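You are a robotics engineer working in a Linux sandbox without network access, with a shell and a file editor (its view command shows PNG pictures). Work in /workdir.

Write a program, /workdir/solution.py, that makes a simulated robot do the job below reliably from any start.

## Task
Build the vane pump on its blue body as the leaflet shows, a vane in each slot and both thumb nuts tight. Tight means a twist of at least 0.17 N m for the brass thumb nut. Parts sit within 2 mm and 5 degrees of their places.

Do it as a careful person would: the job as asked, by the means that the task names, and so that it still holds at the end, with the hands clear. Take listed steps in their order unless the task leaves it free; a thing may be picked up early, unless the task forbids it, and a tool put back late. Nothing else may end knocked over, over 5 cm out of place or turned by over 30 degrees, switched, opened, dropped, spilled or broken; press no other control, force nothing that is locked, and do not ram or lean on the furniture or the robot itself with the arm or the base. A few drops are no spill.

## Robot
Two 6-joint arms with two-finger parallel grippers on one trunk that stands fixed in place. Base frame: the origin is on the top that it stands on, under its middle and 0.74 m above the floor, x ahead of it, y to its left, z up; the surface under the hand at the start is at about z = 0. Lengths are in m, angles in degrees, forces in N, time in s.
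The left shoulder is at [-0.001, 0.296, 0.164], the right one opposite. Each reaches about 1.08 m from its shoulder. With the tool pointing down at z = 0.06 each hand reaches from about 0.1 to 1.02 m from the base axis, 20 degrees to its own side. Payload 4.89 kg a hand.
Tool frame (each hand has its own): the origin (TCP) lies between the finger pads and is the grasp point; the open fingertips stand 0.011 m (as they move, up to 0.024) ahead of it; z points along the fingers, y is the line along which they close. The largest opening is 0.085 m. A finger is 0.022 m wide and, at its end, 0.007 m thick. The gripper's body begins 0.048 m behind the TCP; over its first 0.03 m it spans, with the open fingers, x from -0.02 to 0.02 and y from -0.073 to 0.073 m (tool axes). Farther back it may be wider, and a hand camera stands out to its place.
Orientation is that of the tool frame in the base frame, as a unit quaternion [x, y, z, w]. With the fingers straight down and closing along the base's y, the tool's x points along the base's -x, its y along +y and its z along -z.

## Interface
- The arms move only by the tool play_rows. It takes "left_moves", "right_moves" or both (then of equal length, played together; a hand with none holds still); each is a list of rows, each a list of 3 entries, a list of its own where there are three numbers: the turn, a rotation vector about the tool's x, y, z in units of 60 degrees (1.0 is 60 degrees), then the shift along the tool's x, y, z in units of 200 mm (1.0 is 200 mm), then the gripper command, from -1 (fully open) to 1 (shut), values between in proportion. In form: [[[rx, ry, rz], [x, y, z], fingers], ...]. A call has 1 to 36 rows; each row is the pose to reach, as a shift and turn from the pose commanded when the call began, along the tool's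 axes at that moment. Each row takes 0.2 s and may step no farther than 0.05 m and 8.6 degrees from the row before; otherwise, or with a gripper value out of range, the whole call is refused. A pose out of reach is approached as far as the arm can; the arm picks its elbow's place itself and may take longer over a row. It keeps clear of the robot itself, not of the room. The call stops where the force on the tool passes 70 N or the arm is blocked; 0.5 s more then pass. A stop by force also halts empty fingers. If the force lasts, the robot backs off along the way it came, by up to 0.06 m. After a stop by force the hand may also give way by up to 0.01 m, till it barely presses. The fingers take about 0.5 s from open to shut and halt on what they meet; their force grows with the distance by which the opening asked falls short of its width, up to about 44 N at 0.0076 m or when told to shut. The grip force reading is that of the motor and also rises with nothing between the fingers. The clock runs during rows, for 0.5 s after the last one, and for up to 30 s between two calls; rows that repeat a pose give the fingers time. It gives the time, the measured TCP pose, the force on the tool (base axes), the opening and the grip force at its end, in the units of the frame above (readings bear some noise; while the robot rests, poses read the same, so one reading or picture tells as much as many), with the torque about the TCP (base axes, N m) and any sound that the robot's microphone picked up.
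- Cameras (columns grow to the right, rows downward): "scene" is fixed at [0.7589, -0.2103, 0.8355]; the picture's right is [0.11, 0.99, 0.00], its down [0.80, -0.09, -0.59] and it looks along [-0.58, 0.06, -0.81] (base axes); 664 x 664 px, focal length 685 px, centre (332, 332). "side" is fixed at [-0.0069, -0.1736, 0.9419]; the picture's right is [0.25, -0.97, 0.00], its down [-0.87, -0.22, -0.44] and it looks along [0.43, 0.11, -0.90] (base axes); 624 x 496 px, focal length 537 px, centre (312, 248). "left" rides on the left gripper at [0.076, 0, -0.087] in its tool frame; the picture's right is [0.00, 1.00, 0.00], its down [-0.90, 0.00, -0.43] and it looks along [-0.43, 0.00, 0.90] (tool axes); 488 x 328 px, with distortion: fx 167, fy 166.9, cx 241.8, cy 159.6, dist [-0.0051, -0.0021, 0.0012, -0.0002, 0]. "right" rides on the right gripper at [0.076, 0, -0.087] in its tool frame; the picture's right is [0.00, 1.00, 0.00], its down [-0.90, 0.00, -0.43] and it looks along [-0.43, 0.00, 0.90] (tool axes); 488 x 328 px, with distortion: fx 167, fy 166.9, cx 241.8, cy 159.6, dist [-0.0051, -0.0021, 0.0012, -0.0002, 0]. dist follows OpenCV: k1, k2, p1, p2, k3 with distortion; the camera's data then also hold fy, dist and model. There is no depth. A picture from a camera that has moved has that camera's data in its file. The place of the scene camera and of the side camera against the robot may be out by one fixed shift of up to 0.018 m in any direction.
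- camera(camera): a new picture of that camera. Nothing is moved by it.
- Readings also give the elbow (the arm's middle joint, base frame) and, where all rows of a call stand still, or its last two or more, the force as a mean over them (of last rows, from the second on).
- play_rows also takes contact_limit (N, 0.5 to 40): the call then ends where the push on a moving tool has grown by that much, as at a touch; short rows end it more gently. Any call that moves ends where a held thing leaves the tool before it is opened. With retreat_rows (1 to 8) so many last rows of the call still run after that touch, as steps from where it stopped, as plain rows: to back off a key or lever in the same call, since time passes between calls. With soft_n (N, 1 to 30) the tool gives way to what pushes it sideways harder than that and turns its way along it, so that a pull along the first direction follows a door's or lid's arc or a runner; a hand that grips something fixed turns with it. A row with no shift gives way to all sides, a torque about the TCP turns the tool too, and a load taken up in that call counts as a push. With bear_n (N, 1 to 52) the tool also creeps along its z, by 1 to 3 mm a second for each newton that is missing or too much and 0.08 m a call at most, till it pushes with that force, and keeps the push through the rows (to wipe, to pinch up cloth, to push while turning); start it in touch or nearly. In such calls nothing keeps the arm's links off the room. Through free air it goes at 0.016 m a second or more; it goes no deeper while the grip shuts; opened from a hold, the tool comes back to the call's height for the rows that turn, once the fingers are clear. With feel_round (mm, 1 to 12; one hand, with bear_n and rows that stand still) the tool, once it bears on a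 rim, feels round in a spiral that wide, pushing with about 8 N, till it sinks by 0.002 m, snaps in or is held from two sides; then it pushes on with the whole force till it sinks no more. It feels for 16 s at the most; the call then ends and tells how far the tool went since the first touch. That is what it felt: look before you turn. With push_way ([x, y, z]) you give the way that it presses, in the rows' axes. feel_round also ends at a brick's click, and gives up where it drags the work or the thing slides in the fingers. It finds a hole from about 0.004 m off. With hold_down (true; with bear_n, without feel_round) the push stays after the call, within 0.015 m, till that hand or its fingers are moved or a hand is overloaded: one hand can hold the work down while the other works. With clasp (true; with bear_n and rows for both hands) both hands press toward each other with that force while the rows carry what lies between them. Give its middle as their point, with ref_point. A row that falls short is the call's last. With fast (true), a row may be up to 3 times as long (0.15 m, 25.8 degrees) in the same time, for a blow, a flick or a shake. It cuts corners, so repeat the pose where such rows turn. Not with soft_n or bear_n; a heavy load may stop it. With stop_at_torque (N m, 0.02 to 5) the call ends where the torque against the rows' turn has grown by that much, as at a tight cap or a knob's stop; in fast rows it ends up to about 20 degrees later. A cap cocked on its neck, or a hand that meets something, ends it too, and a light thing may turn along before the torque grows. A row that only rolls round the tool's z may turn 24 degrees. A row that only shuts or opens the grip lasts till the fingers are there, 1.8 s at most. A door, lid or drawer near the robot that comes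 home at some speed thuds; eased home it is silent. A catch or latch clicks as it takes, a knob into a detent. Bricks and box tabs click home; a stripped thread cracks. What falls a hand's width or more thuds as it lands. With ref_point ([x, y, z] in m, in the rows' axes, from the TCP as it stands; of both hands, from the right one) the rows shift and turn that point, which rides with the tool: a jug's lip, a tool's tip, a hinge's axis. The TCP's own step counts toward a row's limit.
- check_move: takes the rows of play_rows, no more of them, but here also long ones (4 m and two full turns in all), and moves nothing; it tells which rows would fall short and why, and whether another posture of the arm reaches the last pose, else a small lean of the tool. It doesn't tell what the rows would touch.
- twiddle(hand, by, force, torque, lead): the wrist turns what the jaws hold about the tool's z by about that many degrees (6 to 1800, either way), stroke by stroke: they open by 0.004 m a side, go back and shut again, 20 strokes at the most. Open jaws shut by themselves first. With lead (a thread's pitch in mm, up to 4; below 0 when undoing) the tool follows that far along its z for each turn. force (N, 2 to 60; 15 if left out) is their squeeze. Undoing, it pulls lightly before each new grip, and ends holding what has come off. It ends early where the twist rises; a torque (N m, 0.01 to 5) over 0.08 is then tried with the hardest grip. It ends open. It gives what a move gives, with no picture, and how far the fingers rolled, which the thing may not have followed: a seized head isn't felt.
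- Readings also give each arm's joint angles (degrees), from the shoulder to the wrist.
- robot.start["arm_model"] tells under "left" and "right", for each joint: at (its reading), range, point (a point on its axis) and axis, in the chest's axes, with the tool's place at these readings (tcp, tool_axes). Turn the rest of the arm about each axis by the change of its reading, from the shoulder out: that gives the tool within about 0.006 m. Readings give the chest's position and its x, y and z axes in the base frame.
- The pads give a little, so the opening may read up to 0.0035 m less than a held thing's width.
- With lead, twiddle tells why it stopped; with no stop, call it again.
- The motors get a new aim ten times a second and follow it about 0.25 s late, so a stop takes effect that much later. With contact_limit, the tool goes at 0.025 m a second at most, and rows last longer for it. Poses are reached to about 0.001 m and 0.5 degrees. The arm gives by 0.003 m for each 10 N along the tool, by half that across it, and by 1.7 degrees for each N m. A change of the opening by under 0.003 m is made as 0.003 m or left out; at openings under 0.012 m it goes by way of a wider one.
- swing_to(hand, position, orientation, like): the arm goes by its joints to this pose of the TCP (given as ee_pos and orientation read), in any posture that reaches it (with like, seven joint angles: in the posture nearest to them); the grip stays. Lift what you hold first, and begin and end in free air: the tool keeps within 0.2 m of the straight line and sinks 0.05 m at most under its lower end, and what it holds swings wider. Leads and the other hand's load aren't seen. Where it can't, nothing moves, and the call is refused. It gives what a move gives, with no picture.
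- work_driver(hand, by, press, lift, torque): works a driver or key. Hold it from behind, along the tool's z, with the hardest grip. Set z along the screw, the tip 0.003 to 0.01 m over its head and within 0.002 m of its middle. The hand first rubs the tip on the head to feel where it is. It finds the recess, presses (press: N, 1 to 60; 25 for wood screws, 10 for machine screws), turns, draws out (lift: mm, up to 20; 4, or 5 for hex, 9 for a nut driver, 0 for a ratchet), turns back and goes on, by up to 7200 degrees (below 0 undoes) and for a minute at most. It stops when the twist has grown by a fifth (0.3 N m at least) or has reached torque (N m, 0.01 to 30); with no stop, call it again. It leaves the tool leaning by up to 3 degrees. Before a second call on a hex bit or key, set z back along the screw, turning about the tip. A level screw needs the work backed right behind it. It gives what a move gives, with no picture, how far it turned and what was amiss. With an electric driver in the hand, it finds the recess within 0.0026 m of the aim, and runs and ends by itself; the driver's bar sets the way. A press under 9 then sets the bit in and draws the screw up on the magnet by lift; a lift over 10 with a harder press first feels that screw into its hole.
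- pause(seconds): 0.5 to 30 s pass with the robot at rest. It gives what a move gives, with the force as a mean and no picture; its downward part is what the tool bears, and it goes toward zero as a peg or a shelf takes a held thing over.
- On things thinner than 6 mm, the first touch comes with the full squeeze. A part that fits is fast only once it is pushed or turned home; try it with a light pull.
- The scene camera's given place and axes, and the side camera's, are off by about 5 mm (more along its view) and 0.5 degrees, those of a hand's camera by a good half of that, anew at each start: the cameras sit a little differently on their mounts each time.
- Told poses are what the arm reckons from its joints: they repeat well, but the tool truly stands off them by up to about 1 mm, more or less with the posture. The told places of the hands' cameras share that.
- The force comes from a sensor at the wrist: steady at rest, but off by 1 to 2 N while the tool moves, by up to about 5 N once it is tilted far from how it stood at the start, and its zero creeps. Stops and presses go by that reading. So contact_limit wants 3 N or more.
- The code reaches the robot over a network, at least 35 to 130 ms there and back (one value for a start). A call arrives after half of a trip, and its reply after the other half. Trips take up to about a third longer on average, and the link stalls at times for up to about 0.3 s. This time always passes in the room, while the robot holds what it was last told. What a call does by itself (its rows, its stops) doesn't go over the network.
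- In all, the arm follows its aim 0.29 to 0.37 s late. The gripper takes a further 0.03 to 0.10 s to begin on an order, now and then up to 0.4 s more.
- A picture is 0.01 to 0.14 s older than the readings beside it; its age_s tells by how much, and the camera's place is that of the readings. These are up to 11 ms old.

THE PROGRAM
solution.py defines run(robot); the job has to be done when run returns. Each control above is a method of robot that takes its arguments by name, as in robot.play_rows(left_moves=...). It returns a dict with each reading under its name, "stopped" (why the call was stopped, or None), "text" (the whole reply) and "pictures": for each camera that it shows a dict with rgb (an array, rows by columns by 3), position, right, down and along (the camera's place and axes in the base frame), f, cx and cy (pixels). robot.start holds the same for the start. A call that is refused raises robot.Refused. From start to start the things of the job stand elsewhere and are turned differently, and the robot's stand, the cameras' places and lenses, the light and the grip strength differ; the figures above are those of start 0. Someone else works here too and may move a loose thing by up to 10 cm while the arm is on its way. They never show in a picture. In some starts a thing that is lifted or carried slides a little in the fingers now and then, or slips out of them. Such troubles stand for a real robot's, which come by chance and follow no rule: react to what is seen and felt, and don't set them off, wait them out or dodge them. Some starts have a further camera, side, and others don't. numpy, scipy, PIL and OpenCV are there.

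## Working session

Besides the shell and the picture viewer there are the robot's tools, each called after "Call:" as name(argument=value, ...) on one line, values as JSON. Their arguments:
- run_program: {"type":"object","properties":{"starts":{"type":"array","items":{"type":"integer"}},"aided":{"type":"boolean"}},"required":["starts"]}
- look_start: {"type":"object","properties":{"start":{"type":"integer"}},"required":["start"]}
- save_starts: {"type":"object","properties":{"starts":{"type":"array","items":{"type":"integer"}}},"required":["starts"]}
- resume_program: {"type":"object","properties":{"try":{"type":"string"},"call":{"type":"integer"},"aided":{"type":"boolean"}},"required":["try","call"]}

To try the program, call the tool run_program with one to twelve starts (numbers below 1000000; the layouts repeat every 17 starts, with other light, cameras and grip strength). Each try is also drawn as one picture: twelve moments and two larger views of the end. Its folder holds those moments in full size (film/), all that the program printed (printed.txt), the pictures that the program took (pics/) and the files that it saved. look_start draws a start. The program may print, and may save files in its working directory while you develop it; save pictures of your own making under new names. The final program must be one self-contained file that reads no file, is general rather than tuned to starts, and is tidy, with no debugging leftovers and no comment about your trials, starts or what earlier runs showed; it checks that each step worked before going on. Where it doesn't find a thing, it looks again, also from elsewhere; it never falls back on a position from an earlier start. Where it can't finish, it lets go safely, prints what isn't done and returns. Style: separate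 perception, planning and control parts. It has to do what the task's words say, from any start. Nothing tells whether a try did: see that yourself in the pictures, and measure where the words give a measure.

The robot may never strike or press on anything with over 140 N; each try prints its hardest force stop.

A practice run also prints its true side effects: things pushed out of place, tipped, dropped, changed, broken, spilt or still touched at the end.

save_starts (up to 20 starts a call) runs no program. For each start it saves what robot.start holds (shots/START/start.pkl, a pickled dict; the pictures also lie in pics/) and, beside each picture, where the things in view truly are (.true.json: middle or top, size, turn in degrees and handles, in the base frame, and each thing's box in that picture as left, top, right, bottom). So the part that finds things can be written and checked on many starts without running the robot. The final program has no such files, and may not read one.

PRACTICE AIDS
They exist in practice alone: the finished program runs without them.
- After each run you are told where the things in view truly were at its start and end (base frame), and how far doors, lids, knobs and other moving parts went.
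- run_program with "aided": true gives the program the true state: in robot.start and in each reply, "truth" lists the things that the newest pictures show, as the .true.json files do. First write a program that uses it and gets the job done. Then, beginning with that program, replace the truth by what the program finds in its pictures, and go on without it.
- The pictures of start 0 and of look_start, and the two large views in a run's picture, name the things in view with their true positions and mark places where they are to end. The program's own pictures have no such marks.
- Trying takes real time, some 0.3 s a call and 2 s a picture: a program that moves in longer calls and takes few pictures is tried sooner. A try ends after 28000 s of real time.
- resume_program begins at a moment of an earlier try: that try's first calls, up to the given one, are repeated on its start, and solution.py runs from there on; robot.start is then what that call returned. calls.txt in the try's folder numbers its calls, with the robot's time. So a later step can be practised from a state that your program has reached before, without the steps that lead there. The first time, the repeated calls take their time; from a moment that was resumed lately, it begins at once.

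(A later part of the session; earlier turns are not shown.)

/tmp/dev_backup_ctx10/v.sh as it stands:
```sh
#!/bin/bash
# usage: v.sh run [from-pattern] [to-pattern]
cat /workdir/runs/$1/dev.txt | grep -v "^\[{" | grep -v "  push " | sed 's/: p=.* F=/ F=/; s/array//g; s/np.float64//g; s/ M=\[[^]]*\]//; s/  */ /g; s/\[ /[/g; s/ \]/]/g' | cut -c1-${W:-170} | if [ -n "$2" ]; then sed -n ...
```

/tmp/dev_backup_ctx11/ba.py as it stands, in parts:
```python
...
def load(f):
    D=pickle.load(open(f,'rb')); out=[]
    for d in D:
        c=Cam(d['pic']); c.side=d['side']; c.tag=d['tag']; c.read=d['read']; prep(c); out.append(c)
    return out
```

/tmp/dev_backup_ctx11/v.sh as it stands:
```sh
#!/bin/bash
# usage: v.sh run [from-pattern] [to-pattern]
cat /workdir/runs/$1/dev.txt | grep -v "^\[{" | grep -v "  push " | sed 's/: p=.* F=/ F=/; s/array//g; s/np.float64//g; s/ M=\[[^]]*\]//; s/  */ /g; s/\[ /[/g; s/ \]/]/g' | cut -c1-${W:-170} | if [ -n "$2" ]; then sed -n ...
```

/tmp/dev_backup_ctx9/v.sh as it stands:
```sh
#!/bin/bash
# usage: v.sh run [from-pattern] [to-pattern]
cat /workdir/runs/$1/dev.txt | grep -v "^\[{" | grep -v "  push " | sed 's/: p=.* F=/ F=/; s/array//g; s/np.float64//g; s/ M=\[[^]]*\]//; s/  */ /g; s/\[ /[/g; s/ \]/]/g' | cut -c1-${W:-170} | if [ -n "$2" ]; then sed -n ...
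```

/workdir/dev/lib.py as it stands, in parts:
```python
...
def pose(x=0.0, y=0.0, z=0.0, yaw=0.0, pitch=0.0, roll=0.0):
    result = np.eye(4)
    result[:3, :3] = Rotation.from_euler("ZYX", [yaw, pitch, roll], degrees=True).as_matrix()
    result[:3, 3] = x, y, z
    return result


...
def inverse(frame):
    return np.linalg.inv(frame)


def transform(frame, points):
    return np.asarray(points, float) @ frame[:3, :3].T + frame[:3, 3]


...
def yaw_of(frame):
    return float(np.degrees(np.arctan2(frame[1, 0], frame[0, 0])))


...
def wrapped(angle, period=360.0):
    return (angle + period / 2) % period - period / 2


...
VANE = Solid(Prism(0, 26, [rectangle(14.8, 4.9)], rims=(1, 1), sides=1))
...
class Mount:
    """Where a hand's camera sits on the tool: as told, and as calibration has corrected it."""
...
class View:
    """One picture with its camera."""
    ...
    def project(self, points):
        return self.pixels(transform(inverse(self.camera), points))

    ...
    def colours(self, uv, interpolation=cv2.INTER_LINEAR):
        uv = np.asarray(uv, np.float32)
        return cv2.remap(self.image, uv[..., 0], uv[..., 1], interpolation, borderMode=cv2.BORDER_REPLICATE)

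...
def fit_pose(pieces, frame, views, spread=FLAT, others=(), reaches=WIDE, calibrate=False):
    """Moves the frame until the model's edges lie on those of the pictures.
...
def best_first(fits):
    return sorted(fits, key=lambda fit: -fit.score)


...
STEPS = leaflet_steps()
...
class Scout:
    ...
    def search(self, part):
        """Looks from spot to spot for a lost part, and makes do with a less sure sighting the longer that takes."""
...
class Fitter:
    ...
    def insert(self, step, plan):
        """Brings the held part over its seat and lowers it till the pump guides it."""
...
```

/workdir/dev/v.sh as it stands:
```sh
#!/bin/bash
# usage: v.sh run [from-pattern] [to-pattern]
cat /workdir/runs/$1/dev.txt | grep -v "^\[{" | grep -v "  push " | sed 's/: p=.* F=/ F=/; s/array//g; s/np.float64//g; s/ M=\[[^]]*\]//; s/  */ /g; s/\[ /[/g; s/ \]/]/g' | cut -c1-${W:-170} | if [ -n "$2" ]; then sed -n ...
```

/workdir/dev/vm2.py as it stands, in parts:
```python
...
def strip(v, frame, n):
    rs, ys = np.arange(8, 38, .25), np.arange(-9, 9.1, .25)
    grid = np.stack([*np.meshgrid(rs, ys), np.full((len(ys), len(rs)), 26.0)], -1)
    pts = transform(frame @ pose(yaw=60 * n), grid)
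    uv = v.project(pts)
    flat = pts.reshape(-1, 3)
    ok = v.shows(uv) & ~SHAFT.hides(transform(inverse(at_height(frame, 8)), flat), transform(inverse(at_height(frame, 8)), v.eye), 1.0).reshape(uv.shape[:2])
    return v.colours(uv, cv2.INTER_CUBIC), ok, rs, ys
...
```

```bash
cd /workdir/dev; W=230 ./v.sh 063_start5 "DROPPED rotor" "DROPPED vane 3" | grep -v "check \|holder\|  push\|opened\|   slot vane\|located\|in hand\|shut\|last vane" | head -40; echo ......; W=200 ./v.sh 063_start5 "DROPPED vane 6" | grep -v "check \|holder\|  push\|opened\|   slot vane\|located\|in hand\|shut\|last vane\|stock\|bearing" | head -60
```

```text
DROPPED rotor -3
 946.3 r TROUBLE let go at -3 F=[1. 1.4 0.5] w=69.3 g=0.1 
== rotor recover
 stock [289. 54.] [94, 95, 96]
 last rotor [184. 284.] 0.02 331
 last rotor [289. 54.] 0.44 613
 fits rotor [94, 95, 96] [([290, 54, 53], 0, (0.67), 621), ([290, 54, 54], 0, (0.62), 623), ([290, 54, 54], 3, (0.6), 617), ([280, 38, 92], 90, (0.23), 242)] T [([290, 55, 53], 0)]
 fits rotor [97, 98, 99] [([290, 54, 53], 0, (0.59), 391), ([290, 54, 53], 1, (0.58), 388), ([289, 54, 54], 1, (0.54), 392), ([289, 54, 54], 1, (0.54), 392)] T [([290, 55, 53], 0)]
 => [289.72 53.63 40.] [21.55 0. 0.] 0.67 T d=[0.3 1.4 0.] yaw=-1 tilt=0
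 1023.8 r pressed, proud -0.15 F=[-1.5 -1.4 7.1] w=0.0 g=33.3 
 inspected 100 [-0.07 0.05 0.] [-0.56 0. 0.] 0.89 193 T d=[0.3 1.4 0.] yaw=-1 tilt=0
== vane 1 
 plan right grasp [0. 0. 40.41] [180. -0. 0.] w 4.9 goal [289.61 33.39 40.] [-90.1 0. 0.] drop 14 leans 0 0
DROPPED vane 1 2
 1053.2 r TROUBLE let go at 2 F=[0.2 0.6 0.] w=16.8 g=0.0 
== vane 1 recover
 stock [290. 33.] [105, 106, 107]
 slot vane [240. -93.] 0.05 71
 fits vane [105, 106, 107] [([240, 59, 20], 0, (0.25), 66), ([242, 53, 20], 0, (0.2), 38), ([277, 36, 68], 90, (0.2), 167), ([277, 36, 68], 90, (0.19), 167)] T [([277, 37, 69], 89)]
 slot lightness [(108, 0.58), (109, 0.94)] T r=[248.1, 89.8, -20.2, -18.0, 2.2, 188.7]
 1107.7 r pressed, proud 1.91 F=[0.9 -0.3 1.4] w=0.0 g=31.9 
 1117.0 r pressed, proud 0.91 F=[1.2 -1. 2.2] w=0.0 g=32.1 
 inspected 110 [-0.1 0.21 0.] [-0.23 0. 0.] 0.31 24 T d=[-15.6 3.6 16.] yaw=-8 tilt=89
== vane 2 
 plan right grasp [0. 0. 40.41] [180. -0. 0.] w 4.9 goal [307.12 43.46 40.] [149.9 0. 0.] drop 14 leans 0 0
 before entry False [0.21 0.48 27.9] [-0.17 -0.15 -0.05]
 1147.6 r inserted foot [-0.6 -0.33 25.7] [-0.17 -0.15 -0.05] F=[-0.1 0.6 0.3] w=4.9 g=40.2 ["stopped in row 4 (right hand): the force on the tool changed by as much as was asked; the commanded pose now lies on the row's line, as 
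 1150.4 r bearing 10 F=[0.7 1.7 11.4] w=4.9 g=40.4 
 1152.3 r borne foot [-0.61 0.63 25.9] [-0.17 -0.06 0.28] F=[0.4 1. 0.1] w=4.9 g=40.1 
 1164.7 r bearing 12 F=[0.5 0.8 1.1] w=4.9 g=39.8 ['the right tool went since the first touch: [-0.0004, -0.0002, -0.0167]', 'stopped in row 10 (right hand): it sank and bears again, or is held from two sides; the commanded pose i
 1166.6 r felt round foot [-0.34 0.94 9.2] [-1.84 0.02 0.14] F=[-0.2 -0.3 2.9] w=4.9 g=39.9 
 1186.1 r pressed, proud -0.28 F=[1.3 0.4 1.5] w=0.0 g=34.5 
 inspected 115 [0.16 0.24 0.] [-0.01 0. 0.] 0.64 23 T d=[0.9 0.5 0.] yaw=-4 tilt=0
== vane 3 
 plan right grasp [0. 0. 40.41] [180. -0. 0.] w 4.9 goal [307.15 63.66 40.] [-150.1 0. 0.] drop 12 leans 0 0
DROPPED vane 3 15
......
DROPPED vane 6 15
 2118.6 r TROUBLE let go at 15 F=[-0.1 0.7 -0.7] w=16.8 g=0.0 
== vane 6 recover
 slot vane [239. -96.] 0.06 73
 slot vane [245. -142.] 0.05 37
 slot vane [253. -184.] 0.07 37
 slot vane [201. -100.] 0.05 76
 slot vane [208. -148.] 0.07 64
 slot vane [212. -198.] 0.04 39
 fits vane [196, 197, 198] [([239, 62, 15], 90, (0.29), 64), ([270, 53, 79], 0, (0.28), 116), ([270, 53, 79], 0, (0.27), 116), ([266, 75, 68], 90, (0.23), 168)] T [([274, 39, 69], 89), ([271, 70, 69],
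 fits vane [199, 200, 201] [([271, 53, 79], 0, (0.33), 131), ([268, 32, 68], 90, (0.32), 149), ([271, 52, 79], 0, (0.31), 130), ([271, 47, 53], 0, (0.3), 68)] T [([274, 39, 69], 89), ([271, 70, 69], 9
 slot lightness [(202, 0.72), (203, 0.95)] T r=[15.0, 19.7, 20.6, 23.0, 24.5, 21.3]
 2205.9 r pressed, proud 4.83 F=[-0.2 0.9 0.5] w=0.0 g=33.1 
 2213.9 r pressed, proud 4.63 F=[0.7 1.2 0.7] w=0.0 g=32.8 
 2215.3 r TROUBLE the top of the vane 6 is felt +4.6 mm from its height F=[-0.8 0.8 -0.1] w=0.0 g=35.4 
== vane 6 recover
 slot vane [239. -95.] 0.05 73
 slot vane [246. -141.] 0.04 36
 slot vane [253. -184.] 0.08 37
 slot vane [201. -100.] 0.05 76
 slot vane [208. -147.] 0.06 64
 slot vane [212. -196.] 0.05 40
 fits vane [204, 205, 206] [([270, 53, 79], 0, (0.21), 116), ([270, 53, 79], 0, (0.21), 116), ([295, 0, 20], 0, (0.25), 86), ([244, 68, 53], 0, (0.22), 89)] T [([274, 38, 69], 89), ([271, 70, 69], 91)
 slot lightness [(207, 0.6), (208, 0.81)] T r=[16.0, 19.7, 20.6, 23.0, 24.5, 21.8]
 2269.3 r pressed, proud 4.61 F=[-0.3 0.9 1.] w=0.0 g=31.6 
 2278.7 r pressed, proud 4.41 F=[0.4 0.5 0.6] w=0.0 g=31.5 
 2280.0 r TROUBLE the top of the vane 6 is felt +4.4 mm from its height F=[-0.2 0.9 -0.7] w=0.0 g=31.8 
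== vane 6 recover
 slot vane [239. -96.] 0.06 73
 slot vane [246. -142.] 0.05 37
 slot vane [253. -184.] 0.08 37
 slot vane [201. -99.] 0.05 76
 slot vane [207. -147.] 0.06 64
 slot vane [215. -194.] 0.04 38
 fits vane [209, 210, 211] [([270, 53, 79], 0, (0.12), 116), ([270, 53, 79], 0, (0.12), 116), ([244, 56, 53], 0, (0.27), 92), ([239, 61, 20], 0, (0.25), 83)] T [([274, 38, 69], 89), ([271, 70, 69], 91
 slot vane [239. -95.] 0.06 73
 slot vane [245. -142.] 0.04 36
 slot vane [253. -184.] 0.06 37
 slot vane [200. -101.] 0.06 76
 slot vane [208. -147.] 0.06 63
 slot vane [215. -196.] 0.04 39
 fits vane [212, 213, 214] [([270, 53, 79], 0, (0.16), 116), ([270, 53, 79], 0, (0.15), 116), ([270, 54, 79], 3, (0.13), 110), ([240, 61, 20], 0, (0.25), 84)] T [([274, 38, 69], 89), ([271, 70, 69], 9
 slot vane [240. -93.] 0.05 66
 slot vane [247. -137.] 0.05 70
 slot vane [253. -190.] 0.02 17
 slot vane [202. -98.] 0.08 72
 slot vane [207. -147.] 0.04 76
 slot vane [215. -194.] 0.04 80
 fits vane [215, 216, 217] [([273, 37, 68], 90, (0.24), 148), ([340, -11, 20], 0, (0.39), 117), ([273, 37, 68], 90, (0.21), 156), ([261, -12, 20], 0, (0.27), 127)] T [([274, 38, 69], 89), ([271, 70, 6
 fits vane [218, 219, 220] [([342, -4, 10], 90, (0.25), 166), ([349, 16, 15], 90, (0.23), 132), ([353, 5, 13], 0, (0.21), 101), ([317, 22, 53], 0, (0.2), 105)] T [([274, 38, 69], 89), ([271, 70, 69], 
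 slot vane [237. -95.] 0.07 99
 slot vane [243. -141.] 0.05 98
 slot vane [250. -189.] 0.06 70
 slot vane [200. -100.] 0.09 103
 slot vane [206. -146.] 0.07 78
 slot vane [213. -194.] 0.05 41
 fits vane [221, 222, 223] [([343, 25, 20], 0, (0.39), 100), ([273, 38, 68], 90, (0.22), 117), ([273, 37, 69], 90, (0.18), 116), ([344, -8, 10], 90, (0.3), 167)] T [([274, 38, 69], 89), ([271, 70, 69]
 fits vane [224, 225, 226] [([331, 52, 53], 0, (0.25), 76), ([310, 32, 53], 0, (0.23), 75), ([321, 57, 53], 0, (0.06), 92), ([311, 32, 56], 1, (0.2), 75)] T [([274, 38, 69], 89), ([271, 70, 69], 91)]
 fits vane [227, 228, 229] [([348, 11, 20], 0, (0.35), 113), ([349, 10, 20], 5, (0.34), 110), ([348, 26, 20], 0, (0.3), 128), ([348, 27, 20], 8, (0.28), 111)] T [([274, 38, 69], 89), ([271, 70, 69], 9
 slot vane [240. -96.] 0.05 46
```

```bash
cd /workdir/dev; for s in 7 13; do echo "--- $s"; W=200 ./v.sh 063_start$s "DROPPED rotor" | grep -v "check \|holder\|  push\|opened\|   slot vane\|located\|shut\|last vane\|bearing" | head -24; done
```

```text
--- 7
DROPPED rotor -8
 802.8 r TROUBLE let go at -8 F=[0.2 -0.3 -0.8] w=69.1 g=0.0 
== rotor recover
 stock [292. 55.] [91, 92, 93]
 last rotor [191. 257.] 0.01 422
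 last rotor [291. 55.] 0.32 619
 fits rotor [91, 92, 93] [([291, 55, 53], 0, (0.53), 614), ([291, 55, 54], 1, (0.51), 612), ([293, 53, 79], 0, (0.15), 648), ([266, 50, 92], 90, (0.15), 193)] T [([290, 55, 53], 0)]
 fits rotor [94, 95, 96] [([290, 55, 54], 1, (0.51), 423), ([290, 55, 54], 1, (0.51), 423), ([290, 55, 53], 1, (0.47), 417), ([290, 55, 53], 0, (0.42), 414)] T [([290, 55, 53], 0)]
 stock [292. 55.] [97, 98, 99]
 last rotor [191. 257.] 0.02 422
 last rotor [291. 55.] 0.33 619
 fits rotor [97, 98, 99] [([290, 55, 53], 0, (0.56), 613), ([291, 55, 54], 1, (0.52), 613), ([293, 55, 79], 0, (0.14), 651), ([266, 50, 92], 90, (0.12), 193)] T [([290, 55, 53], 0)]
 fits rotor [100, 101, 102] [([291, 55, 54], 0, (0.54), 411), ([291, 55, 54], 0, (0.53), 411), ([291, 55, 53], 1, (0.48), 414), ([291, 55, 53], 0, (0.41), 410)] T [([290, 55, 53], 0)]
 => [290.82 54.83 41.11] [5.41 -0.3 -0.34] 0.56 T d=[-0.7 0.1 -1.1] yaw=-0 tilt=0
 933.6 r pressed, proud 0.54 F=[0.2 -0.6 0.3] w=0.0 g=27.2 
 inspected 103 [-0.48 -0.46 0.] [-0.34 0. 0.] 0.85 192 T d=[-0.7 0.1 -1.1] yaw=-0 tilt=0
== vane 1 
 plan right grasp [0. 0. 40.41] [180. -0. 0.] w 4.9 goal [291. 34.86 40.] [-89.83 0. 0.] drop 13 leans 0 0
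 in hand 106 T d=[-1.3 -0.2 -0.1] yaw=0 tilt=0
 in hand 107 T d=[-0.5 0. -0.3] yaw=-0 tilt=0
DROPPED vane 1 15
 961.0 r TROUBLE let go at 15 F=[0.7 -0.2 -0.5] w=16.7 g=0.0 
== vane 1 recover
 stock [291. 35.] [108, 109, 110]
--- 13
DROPPED rotor -3
 935.5 r TROUBLE let go at -3 F=[0.5 0.1 0.4] w=69.2 g=0.0 
== rotor recover
 stock [291. -46.] [94, 95, 96]
 last rotor [397. 90.] 0.01 677
 last rotor [291. -45.] 0.39 610
 fits rotor [94, 95, 96] [([291, -45, 53], 0, (0.64), 621), ([291, -45, 54], 1, (0.61), 619), ([292, -45, 79], 0, (0.17), 655), ([296, -63, 92], 90, (0.14), 240)] T [([290, -44, 53], 0)]
 fits rotor [97, 98, 99] [([291, -45, 53], 0, (0.71), 404), ([291, -45, 54], 0, (0.7), 410), ([291, -45, 54], 0, (0.7), 409), ([291, -45, 53], 0, (0.54), 402)] T [([290, -44, 53], 0)]
 => [291. -45.18 40.47] [12.17 -0.18 -0.01] 0.71 T d=[-1. 1.2 -0.5] yaw=-0 tilt=0
 1011.3 r pressed, proud 0.30 F=[0.8 0.2 1.5] w=0.0 g=24.3 
 inspected 100 [0.02 -0.26 0.] [-0.18 0. 0.] 0.8 194 T d=[-1. 1.2 -0.5] yaw=-0 tilt=0
== vane 1 
 plan right grasp [0. 0. 40.41] [180. -0. 0.] w 4.9 goal [290.95 -66.05 40.] [-90.08 0. 0.] drop 13 leans 0 0
 in hand 103 T d=[-0.6 0.3 0.1] yaw=-0 tilt=1
 in hand 104 T d=[-0.3 0.9 -0.2] yaw=0 tilt=0
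DROPPED vane 1 15
 1039.0 r TROUBLE let go at 15 F=[0.4 -0.3 0.7] w=16.8 g=0.1 
== vane 1 recover
 stock [291. -66.] [105, 106, 107]
 slot vane [398. -142.] 0.05 71
 fits vane [105, 106, 107] [([296, -101, 53], 0, (0.22), 106), ([262, -86, 53], 0, (0.19), 100), ([256, -101, 10], 90, (0.16), 151), ([295, -99, 79], 0, (0.16), 120)] T [([214, -256, 3], 90)]
 slot lightness [(108, 1.52), (109, 1.73)] T r=[212.1, 185.5, 17.3, -95.9, -40.5, 171.6]
 1093.8 r pressed, proud 0.13 F=[-0.7 -0.6 1.] w=0.0 g=24.6 
 inspected 110 [-0.15 0.02 0.] [-0.15 0. 0.] 0.23 27 T d=[67.1 -74. -35.] yaw=-2 tilt=0
```

```bash
cd /workdir/dev; cat > slotchk.py <<'EOF'
import sys, pickle, re, cv2, glob, os, numpy as np
sys.path.insert(0, '/workdir/dev')
import lib as S
def view_of(LOG, i):
    e = LOG[i]; pic = dict(e['pic']); pic['rgb'] = cv2.imdecode(pic['rgb'], 1)
    m = S.Mount(); m.error = e['mount'].copy(); m.calibrated = e['calibrated']
    return S.View(pic, m, e['opening'])
cases = []
for d in sorted(glob.glob('/workdir/runs/06[1-9]_start*')):
    if not os.path.exists(d + '/log.pkl'): continue
    text = open(d + '/dev.txt').read()
    bodies = {m[1]: S.pose(*map(float, m[2].split()), float(m[3].split()[0])) for m in re.finditer(r'calibrated (\w+) \d+ \[(.*?)\] \[(.*?)\]', text)}
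    if not bodies: continue
    LOG, name = None, None
    for l in text.split('\n'):
        if l.startswith('=='): name = l[3:].replace('recover', '').strip()
        if 'slot lightness' not in l: continue
        pairs = eval(re.search(r'(\[.*?\])', l)[1])
        if not pairs: continue
        LOG = LOG or pickle.load(open(d + '/log.pkl', 'rb'))
        k = next(k for k, s in enumerate(S.STEPS) if s.name == name)
        body = bodies[LOG[pairs[0][0]]['side']]
        seat = body @ S.STEPS[k].seat
        T = [t for i, _ in pairs for t in LOG[i]['truth'] or [] if t['name'] == 'carbon vane']
        mid = S.transform(seat, S.VANE.middle)
        near = min(T, key=lambda t: np.linalg.norm(np.array(t['centre']) * 1000 - mid), default=None)
        off = np.array(near['centre']) * 1000 - mid if near else np.ones(3) * 99
        label = 'filled' if abs(off[2]) < 2 and np.hypot(*off[:2]) < 8 else 'ontop' if np.hypot(*off[:2]) < 25 and off[2] > 3 else 'empty'
        cases.append(dict(run=d.split('/')[-1], k=k, body=body, views=[view_of(LOG, i) for i, _ in pairs], label=label, old=[p[1] for p in pairs]))
pickle.dump(cases, open('/tmp/slotcases.pkl', 'wb'))
rows = []
for c in sorted(cases, key=lambda c: c['label']):
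    seat = c['body'] @ S.STEPS[c['k']].seat
    xs, ys = np.arange(-22, 22, .3), np.arange(-15, 15, .3)
    grid = np.stack([*np.meshgrid(xs, ys), np.full((len(ys), len(xs)), 26.)], -1)
    im = np.vstack([v.colours(v.project(S.transform(seat, grid))) for v in (c['views'] * 2)[:2]]).clip(0, 255).astype(np.uint8).copy()
    cv2.putText(im, c['label'] + ' ' + c['run'][2:].replace('_start', ':'), (2, 10), 0, .35, (255, 255, 0))
    rows.append(im); print(c['run'], c['k'] - 4, c['label'], c['old'])
while len(rows) % 10: rows.append(rows[0] * 0)
cv2.imwrite('/tmp/slotcases.png', np.vstack([np.hstack(rows[i:i + 10]) for i in range(0, len(rows), 10)])[..., ::-1])
EOF
python slotchk.py; grep -h "inspected" ../runs/05*_start*/dev.txt | wc -l; for f in ../runs/0[45]*_start*/dev.txt; do awk '/^== /{s=$2} /inspected/{ if (s=="rotor") print }' $f; done | sed 's/.*\] \[ *\([-0-9.]*\) .*yaw=\([-0-9]*\).*/\1 \2/' | awk '{print $1}' | sort -n | tr '\n' ' '
```

```text
063_start13 1 empty [1.52, 1.73]
063_start5 3 empty [0.38, 0.38]
063_start5 3 empty [0.36, 0.39]
062_start11 1 filled [0.38, 0.32]
062_start11 3 filled [0.37, 0.52]
062_start11 4 filled [0.38, 0.52]
062_start11 6 filled [0.51, 0.36]
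062_start2 1 filled [0.47, 0.36]
062_start2 3 filled [0.44, 0.6]
062_start2 4 filled [0.38, 0.46]
062_start2 6 filled [0.5, 0.36]
062_start5 1 filled [0.47, 0.32]
062_start5 3 filled [0.34, 0.53]
062_start5 4 filled [0.35, 0.49]
062_start5 6 filled [0.56, 0.35]
062_start8 1 filled [0.43, 0.34]
062_start8 3 filled [0.37, 0.55]
062_start8 4 filled [0.35, 0.5]
062_start8 6 filled [0.55, 0.35]
063_start2 1 filled [0.51, 0.44]
063_start2 3 filled [0.44, 0.63]
063_start2 4 filled [0.37, 0.45]
063_start2 6 filled [0.52, 0.37]
063_start5 4 filled [0.37, 0.52]
063_start5 1 ontop [0.58, 0.94]
063_start5 6 ontop [0.72, 0.95]
063_start5 6 ontop [0.6, 0.81]
063_start7 1 ontop [0.71, 0.65]
063_start7 1 ontop [0.63, 0.63]
84
-0.69 -0.4 -0.36 -0.24 -0.23 -0.17 -0.15 0.09 0.17 0.3 0.44 
```

View /tmp/slotcases.png

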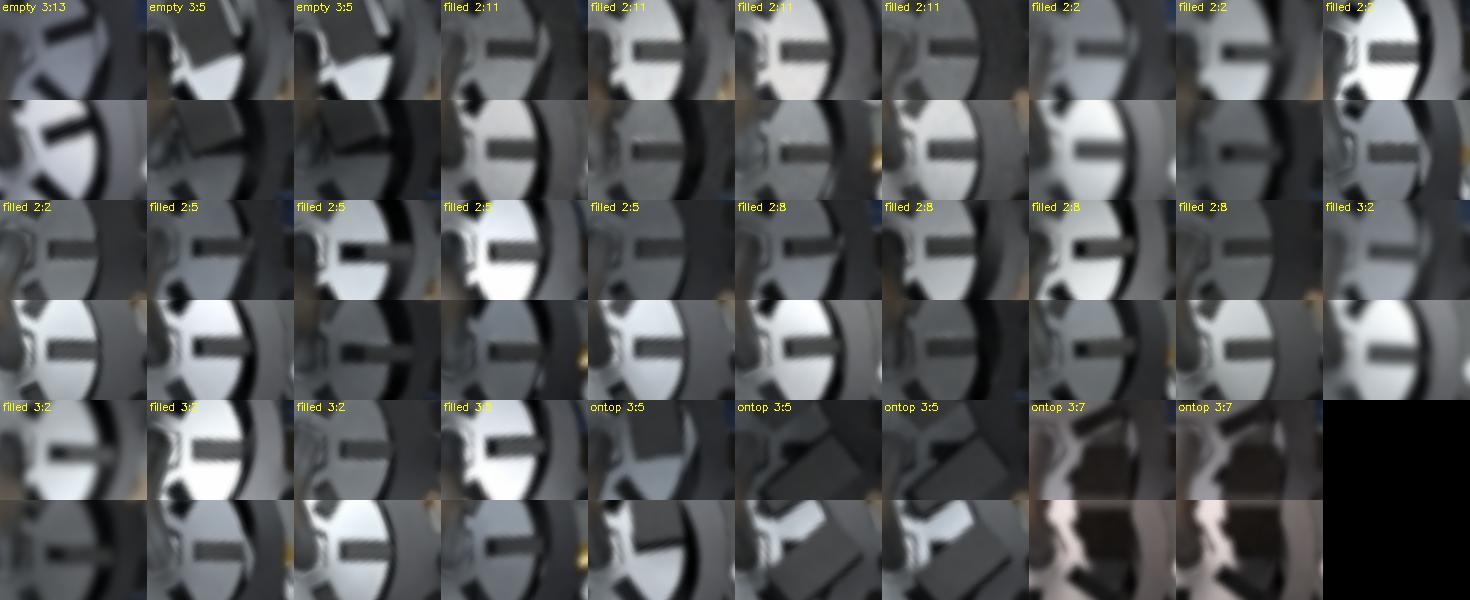

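```bash
cd /workdir/dev; cat > slotchk2.py <<'EOF'
import pickle, sys, time, numpy as np
sys.path.insert(0, '/workdir/dev')
import lib as S
cases = pickle.load(open('/tmp/slotcases.pkl', 'rb'))
def rotor_turn(views, body):
    shaft = [(S.SHAFT, body @ S.pose(z=S.SHAFT_FOOT))]
    fits = [S.fit_pose([(S.ROTOR, S.ORIGIN)], body @ S.pose(z=S.BODY_TOP, yaw=yaw), views, (1, 1, 0, 0, 0, 4), shaft) for yaw in range(-30, 30, 10)]
    return [(round(S.wrapped(S.yaw_of(S.inverse(body) @ f.pose), 60), 1), round(f.score, 2)) for f in S.best_first(fits)]
for c in sorted(cases, key=lambda c: c['label']):
    seat = c['body'] @ S.STEPS[c['k']].seat
    out = []
    for v in c['views']:
        lines = [[(along, a, 26) for along in range(-1, 5) for a in pair] for pair in ((-0.8, 0.8), (-7.5, -6), (6, 7.5))]
        l = np.median(v.colours(v.project(S.transform(seat, lines))).sum(-1), axis=1)
        out.append(np.sort(l[0] / l[1:]))
    t = time.time()
    print(c['run'], c['k'] - 4, c['label'], np.mean(out, 0).round(2), rotor_turn(c['views'], c['body']), round(time.time() - t, 1))
EOF
python slotchk2.py
```

```text
063_start13 1 empty [1.   5.51] [(-17.7, 0.72), (-17.9, 0.72), (28.1, 0.38), (26.3, 0.37), (-2.5, 0.35), (2.3, 0.35)] 0.3
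063_start5 3 empty [0.31 0.8 ] [(-3.5, 0.58), (-3.4, 0.58), (12.8, 0.34), (11.4, 0.34), (-18.2, 0.33), (-22.7, 0.32)] 0.2
063_start5 3 empty [0.33 0.78] [(-3.3, 0.6), (-3.4, 0.59), (-19.2, 0.36), (11.2, 0.34), (-20.5, 0.33), (13.1, 0.32)] 0.3
062_start11 1 filled [0.32 0.39] [(1.0, 0.8), (0.9, 0.8), (0.9, 0.8), (-14.7, 0.4), (16.5, 0.39), (21.6, 0.35)] 0.3
062_start11 3 filled [0.42 0.46] [(0.2, 0.79), (0.3, 0.79), (0.2, 0.79), (-15.5, 0.41), (16.1, 0.4), (22.5, 0.35)] 0.3
062_start11 4 filled [0.41 0.48] [(0.1, 0.81), (0.2, 0.81), (0.0, 0.81), (-15.5, 0.44), (15.9, 0.44), (23.8, 0.39)] 0.3
062_start11 6 filled [0.42 0.45] [(-0.1, 0.73), (-0.2, 0.73), (0.1, 0.73), (-16.8, 0.42), (16.0, 0.41), (-24.0, 0.39)] 0.3
062_start2 1 filled [0.38 0.45] [(1.4, 0.62), (1.1, 0.62), (16.2, 0.36), (-12.8, 0.35), (-13.9, 0.34), (19.9, 0.3)] 0.3
062_start2 3 filled [0.49 0.53] [(0.7, 0.67), (0.9, 0.67), (-14.2, 0.36), (-15.4, 0.34), (16.4, 0.33), (23.1, 0.3)] 0.3
062_start2 4 filled [0.4  0.46] [(0.5, 0.83), (0.6, 0.83), (0.6, 0.83), (16.0, 0.48), (-15.1, 0.45), (23.3, 0.43)] 0.3
062_start2 6 filled [0.41 0.45] [(0.7, 0.83), (0.6, 0.82), (0.5, 0.82), (17.1, 0.5), (-16.3, 0.49), (22.6, 0.49)] 0.3
062_start5 1 filled [0.35 0.44] [(-0.5, 0.81), (-0.3, 0.81), (-0.4, 0.81), (15.5, 0.41), (-16.3, 0.39), (-29.5, 0.33)] 0.3
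062_start5 3 filled [0.43 0.45] [(0.2, 0.8), (0.3, 0.8), (0.3, 0.8), (-15.4, 0.43), (16.0, 0.43), (24.5, 0.36)] 0.3
062_start5 4 filled [0.39 0.46] [(0.3, 0.82), (0.2, 0.82), (0.2, 0.82), (16.0, 0.46), (-15.3, 0.45), (25.3, 0.4)] 0.2
062_start5 6 filled [0.44 0.48] [(0.3, 0.82), (0.2, 0.82), (0.3, 0.82), (17.3, 0.45), (-16.5, 0.45), (23.6, 0.43)] 0.2
062_start8 1 filled [0.36 0.43] [(-3.0, 0.81), (-3.1, 0.81), (11.9, 0.41), (-18.5, 0.4), (13.1, 0.39), (-23.4, 0.38)] 0.3
062_start8 3 filled [0.43 0.48] [(-2.4, 0.79), (-2.5, 0.79), (12.5, 0.43), (13.4, 0.42), (-17.8, 0.41), (-20.6, 0.38)] 0.2
062_start8 4 filled [0.37 0.46] [(-2.7, 0.79), (-2.6, 0.79), (-18.0, 0.44), (12.3, 0.43), (13.9, 0.42), (-20.2, 0.4)] 0.3
062_start8 6 filled [0.43 0.47] [(-2.2, 0.77), (-2.3, 0.77), (12.8, 0.47), (13.6, 0.46), (-17.6, 0.46), (-22.3, 0.43)] 0.3
063_start2 1 filled [0.42 0.51] [(3.6, 0.63), (3.7, 0.62), (17.9, 0.35), (-11.0, 0.35), (-11.6, 0.35), (19.4, 0.33)] 0.3
063_start2 3 filled [0.52 0.56] [(2.2, 0.66), (2.5, 0.66), (-13.4, 0.35), (-14.3, 0.34), (17.1, 0.34), (21.2, 0.31)] 0.2
063_start2 4 filled [0.38 0.43] [(0.7, 0.8), (0.7, 0.8), (0.6, 0.79), (16.6, 0.45), (-15.1, 0.42), (24.8, 0.39)] 0.2
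063_start2 6 filled [0.42 0.47] [(0.6, 0.82), (0.7, 0.82), (0.6, 0.81), (-15.8, 0.48), (23.4, 0.48), (18.3, 0.46)] 0.2
063_start5 4 filled [0.39 0.49] [(-2.7, 0.72), (-2.6, 0.71), (12.6, 0.41), (-19.1, 0.41), (13.5, 0.41), (-25.0, 0.38)] 0.3
063_start5 1 ontop [0.52 1.36] [(-8.7, 0.71), (-8.8, 0.7), (-23.1, 0.37), (6.1, 0.36), (-23.9, 0.35), (13.6, 0.32)] 0.3
063_start5 6 ontop [0.55 0.89] [(-1.3, 0.56), (-1.5, 0.55), (-24.3, 0.34), (-20.2, 0.34), (18.8, 0.31), (14.5, 0.3)] 0.3
063_start5 6 ontop [0.45 0.84] [(-1.4, 0.57), (-1.5, 0.57), (-20.7, 0.34), (-24.1, 0.33), (13.9, 0.32), (18.3, 0.29)] 0.2
063_start7 1 ontop [0.5  0.97] [(-25.1, 0.69), (-25.3, 0.69), (19.9, 0.37), (-10.4, 0.36), (16.6, 0.35), (-7.7, 0.33)] 0.2
063_start7 1 ontop [0.47 0.92] [(-25.3, 0.69), (-25.2, 0.69), (20.0, 0.36), (-10.4, 0.36), (-9.0, 0.35), (16.3, 0.34)] 0.3
```

```bash
cd /workdir/dev; W=210 ./v.sh 063_start5 "DROPPED vane 6" | grep "=>\|TROUBLE\| plan \|foot\|pinches\|set down\|on top" | cut -c1-190 | sed -n 4,34p; echo; W=210 ./v.sh 063_start7 "DROPPED vane 1" | grep "=>\|TROUBLE\| plan \|fits \|pinches\|set down\|on top" | cut -c1-210 | sed -n 1,22p
```

```text
 => [259.75 85.81 7.5] [50.19 0. 0.] 0.5 T d=[13.2 -20.8 32.5] yaw=-82 tilt=0
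 pinches {'left': 0, 'right': 0} spots 8
 pinches {'left': 0, 'right': 0} spots 8
 2604.0 l TROUBLE the vane is out of reach F=[0.6 0.5 -1.3] w=85.1 g=0.1 
 => [247.46 55.71 40.] [89.75 0. 0.] 0.39 T d=[25.5 9.3 0.] yaw=58 tilt=0
 pinches {'left': 0, 'right': 0} spots 8
 pinches {'left': 0, 'right': 0} spots 8
 plan left grasp [0. 0. 50.22] [120.25 -0. 0.] w 0.0 goal [226.68 43.71 40.] [89.75 0. 0.] drop 0.0 leans 0 0
 3128.7 l on top [-0.18185668 -0.05224841 -0.66512429] F=[-0.2 0. -0.9] w=0.0 g=28.3 
 => [248.44 54.49 7.5] [94.5 0. 0.] 0.4 T d=[24.6 10.5 32.5] yaw=54 tilt=0
 pinches {'left': 0, 'right': 0} spots 8
 pinches {'left': 0, 'right': 0} spots 8
 3478.9 l TROUBLE the vane is out of reach F=[-0.6 0.3 -2.1] w=85.1 g=0.1 
 => [336.5 315.85 0.27] [108.45 -0.22 -0.08] 0.69 T d=[0.1 -0.9 0.3] yaw=-0 tilt=0
 => [273.69 83.64 68.45] [-7.74 0. 90.] 0.4 T d=[0.1 -0.8 0.5] yaw=1 tilt=91
 pinches {'left': 10, 'right': 10} spots 8
 plan left grasp [0. 21.35 -9.74] [-90. 35. -180.] w 14.8 goal [160. 135.49 26.] [-90. 0. 180.] drop 0.0 leans 55 35
 3922.9 l set down [0.04 -0.43 -0.03] [-0.36 0.31 0.28] F=[-1.6 -0.6 -0.4] w=14.3 g=42.2 
 plan left grasp [0. 0. 40.41] [180. -0. 0.] w 4.9 goal [272.86 45.34 40.] [-149.83 0. 0.] drop 14 leans 0 0
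 3965.8 l inserted foot [-0.12 0.36 31.14] [-0.04 0.25 0.37] F=[-0.2 0.3 0.5] w=4.9 g=40.3 ["stopped in row 3 (left hand): the force on the tool changed by as much as was asked; the commande
 3970.4 l borne foot [-0.28 0.18 31.14] [-0.04 -0.36 0.44] F=[0.1 0.9 -0.2] w=4.9 g=40.0 
 3989.7 l felt round foot [-2.38 2.3 30.94] [-0.04 -0.25 0.47] F=[0.2 0.7 1.] w=4.9 g=40.0 
 3993.4 l inserted foot [0.51 0.34 31.12] [-0.04 -0.25 0.47] F=[-0.1 0.6 -0.3] w=4.9 g=40.1 ["stopped in row 3 (left hand): the force on the tool changed by as much as was asked; the command
 3998.1 l borne foot [0.05 0.48 30.93] [-0.16 -0.81 0.8] F=[-0.2 1. 1.6] w=4.9 g=40.2 
 4017.4 l felt round foot [-1.04 1.79 31.13] [-0.27 -0.98 0.52] F=[-0.3 0.9 1.6] w=4.9 g=40.5 
 4018.5 l TROUBLE the vane doesn't go in F=[-0.6 1.2 -1.7] w=4.9 g=39.9 
 4034.9 l set down [-0.19 0.25 -0.38] [0.25 0.07 0.08] F=[0.5 1.9 2.7] w=4.9 g=40.8 
 plan left grasp [0. 0. 40.41] [180. -0. 0.] w 4.9 goal [272.86 45.34 40.] [-149.83 0. 0.] drop 14 leans 0 0
 4078.2 l inserted foot [0.24 0.03 30.99] [0.32 0.21 0.23] F=[-0.7 0.7 -0.3] w=4.9 g=40.2 ["stopped in row 3 (left hand): the force on the tool changed by as much as was asked; the commanded
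 4082.9 l borne foot [1.09 -0.11 30.99] [0.32 0.21 0.23] F=[-0.4 0.8 -0.6] w=4.9 g=39.9 
 4102.2 l felt round foot [-1.22 -2.03 30.69] [0.43 0.18 0.34] F=[0.1 0.5 1.2] w=4.9 g=40.1 

 961.0 r TROUBLE let go at 15 F=[0.7 -0.2 -0.5] w=16.7 g=0.0 
 fits vane [108, 109, 110] [([291, 34, 81], 1, (0.46), 118), ([291, 34, 81], 2, (0.44), 118), ([292, 34, 79], 0, (0.37), 91), ([293, 4, 20], 0, (0.37), 73)] T []
 fits vane [111, 112, 113] [([292, 33, 79], 0, (0.37), 77), ([291, 34, 81], 1, (0.37), 90), ([293, 37, 75], 92, (0.3), 109), ([293, 37, 73], 90, (0.26), 84)] T []
 1063.5 r TROUBLE the top of the vane 1 is felt +25.6 mm from its height F=[0.6 -0.3 -0.6] w=0.0 g=25.2 
 fits vane [116, 117, 118] [([291, 33, 81], 1, (0.44), 117), ([291, 33, 81], 1, (0.4), 117), ([291, 33, 79], 0, (0.3), 91), ([291, 33, 79], 0, (0.28), 91)] T []
 fits vane [119, 120, 121] [([291, 33, 79], 0, (0.48), 77), ([291, 33, 79], 0, (0.48), 77), ([292, 37, 76], 96, (0.35), 106), ([291, 33, 81], 1, (0.27), 91)] T []
 1163.8 r TROUBLE the top of the vane 1 is felt +25.6 mm from its height F=[0.9 -0.6 -0.9] w=0.0 g=26.8 
 fits vane [124, 125, 126] [([291, 33, 81], 1, (0.37), 117), ([291, 33, 81], 1, (0.36), 117), ([291, 33, 81], 1, (0.36), 117), ([289, 5, 20], 0, (0.41), 81)] T []
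 fits vane [127, 128, 129] [([291, 33, 79], 0, (0.4), 101), ([291, 33, 79], 0, (0.35), 100), ([291, 32, 80], 3, (0.34), 112), ([291, 32, 80], 3, (0.3), 112)] T []
 fits vane [130, 131, 132] [([291, 32, 80], 5, (0.31), 116), ([291, 33, 79], 0, (0.24), 92), ([291, 33, 79], 0, (0.21), 92), ([292, 8, 20], 0, (0.33), 60)] T []
 fits vane [133, 134, 135] [([291, 32, 79], 0, (0.35), 94), ([291, 32, 79], 0, (0.34), 94), ([291, 32, 79], 0, (0.3), 107), ([291, 32, 79], 0, (0.29), 107)] T []
 fits vane [136, 137, 138] [([291, 35, 81], 36, (0.29), 140), ([291, 32, 79], 0, (0.27), 125), ([291, 32, 79], 0, (0.27), 125), ([291, 32, 79], 3, (0.27), 129)] T []
 fits vane [139, 140, 141] [([297, 35, 79], 0, (0.13), 99), ([565, 17, 2], 90, (-0.06), 67), ([297, 39, 81], 7, (0.06), 114), ([309, 37, 68], 90, (0.2), 130)] T []
 fits vane [142, 143, 144] [([291, 32, 79], 0, (0.44), 96), ([291, 32, 79], 0, (0.42), 105), ([291, 32, 79], 2, (0.37), 103), ([291, 32, 79], 2, (0.36), 104)] T []
 fits vane [145, 146, 147] [([291, 33, 79], 0, (0.22), 76), ([291, 32, 79], 0, (0.2), 76), ([292, 37, 74], 86, (0.14), 110), ([293, 33, 79], 0, (0.11), 77)] T []
 fits vane [148, 149, 150] [([321, 107, 20], 8, (0.33), 89), ([321, 107, 20], 0, (0.31), 95), ([321, 109, 15], 90, (0.31), 101), ([308, 113, 15], 90, (0.24), 92)] T []
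 fits vane [151, 152, 153] [([240, 38, 15], 90, (0.31), 148), ([239, 61, 15], 90, (0.28), 126), ([241, 53, 15], 90, (0.27), 139), ([241, 37, 15], 90, (0.25), 147)] T []
 fits vane [154, 155, 156] [([236, 63, 20], 0, (0.23), 97), ([250, 54, 79], 0, (0.22), 91), ([244, 56, 42], 90, (0.18), 75), ([248, 47, 20], 0, (0.18), 35)] T []
 fits vane [157, 158, 159] [([290, 32, 80], 1, (0.23), 138), ([291, 33, 79], 0, (0.23), 123), ([233, 37, 42], 90, (0.23), 177), ([240, 46, 15], 90, (0.22), 121)] T []
 => [290.88 32.71 66.] [90.03 0. 0.] 0.4 T d=[-0.9 -0.7 0.] yaw=-0 tilt=0
 plan right grasp [0. 0. 40.41] [0. -0. 0.] w 4.9 goal [291. 34.86 40.] [90.17 0. 0.] drop 13 leans 0 0
 1658.0 r TROUBLE the vane doesn't go in F=[0.9 -0.4 -0.1] w=4.7 g=31.2 
```

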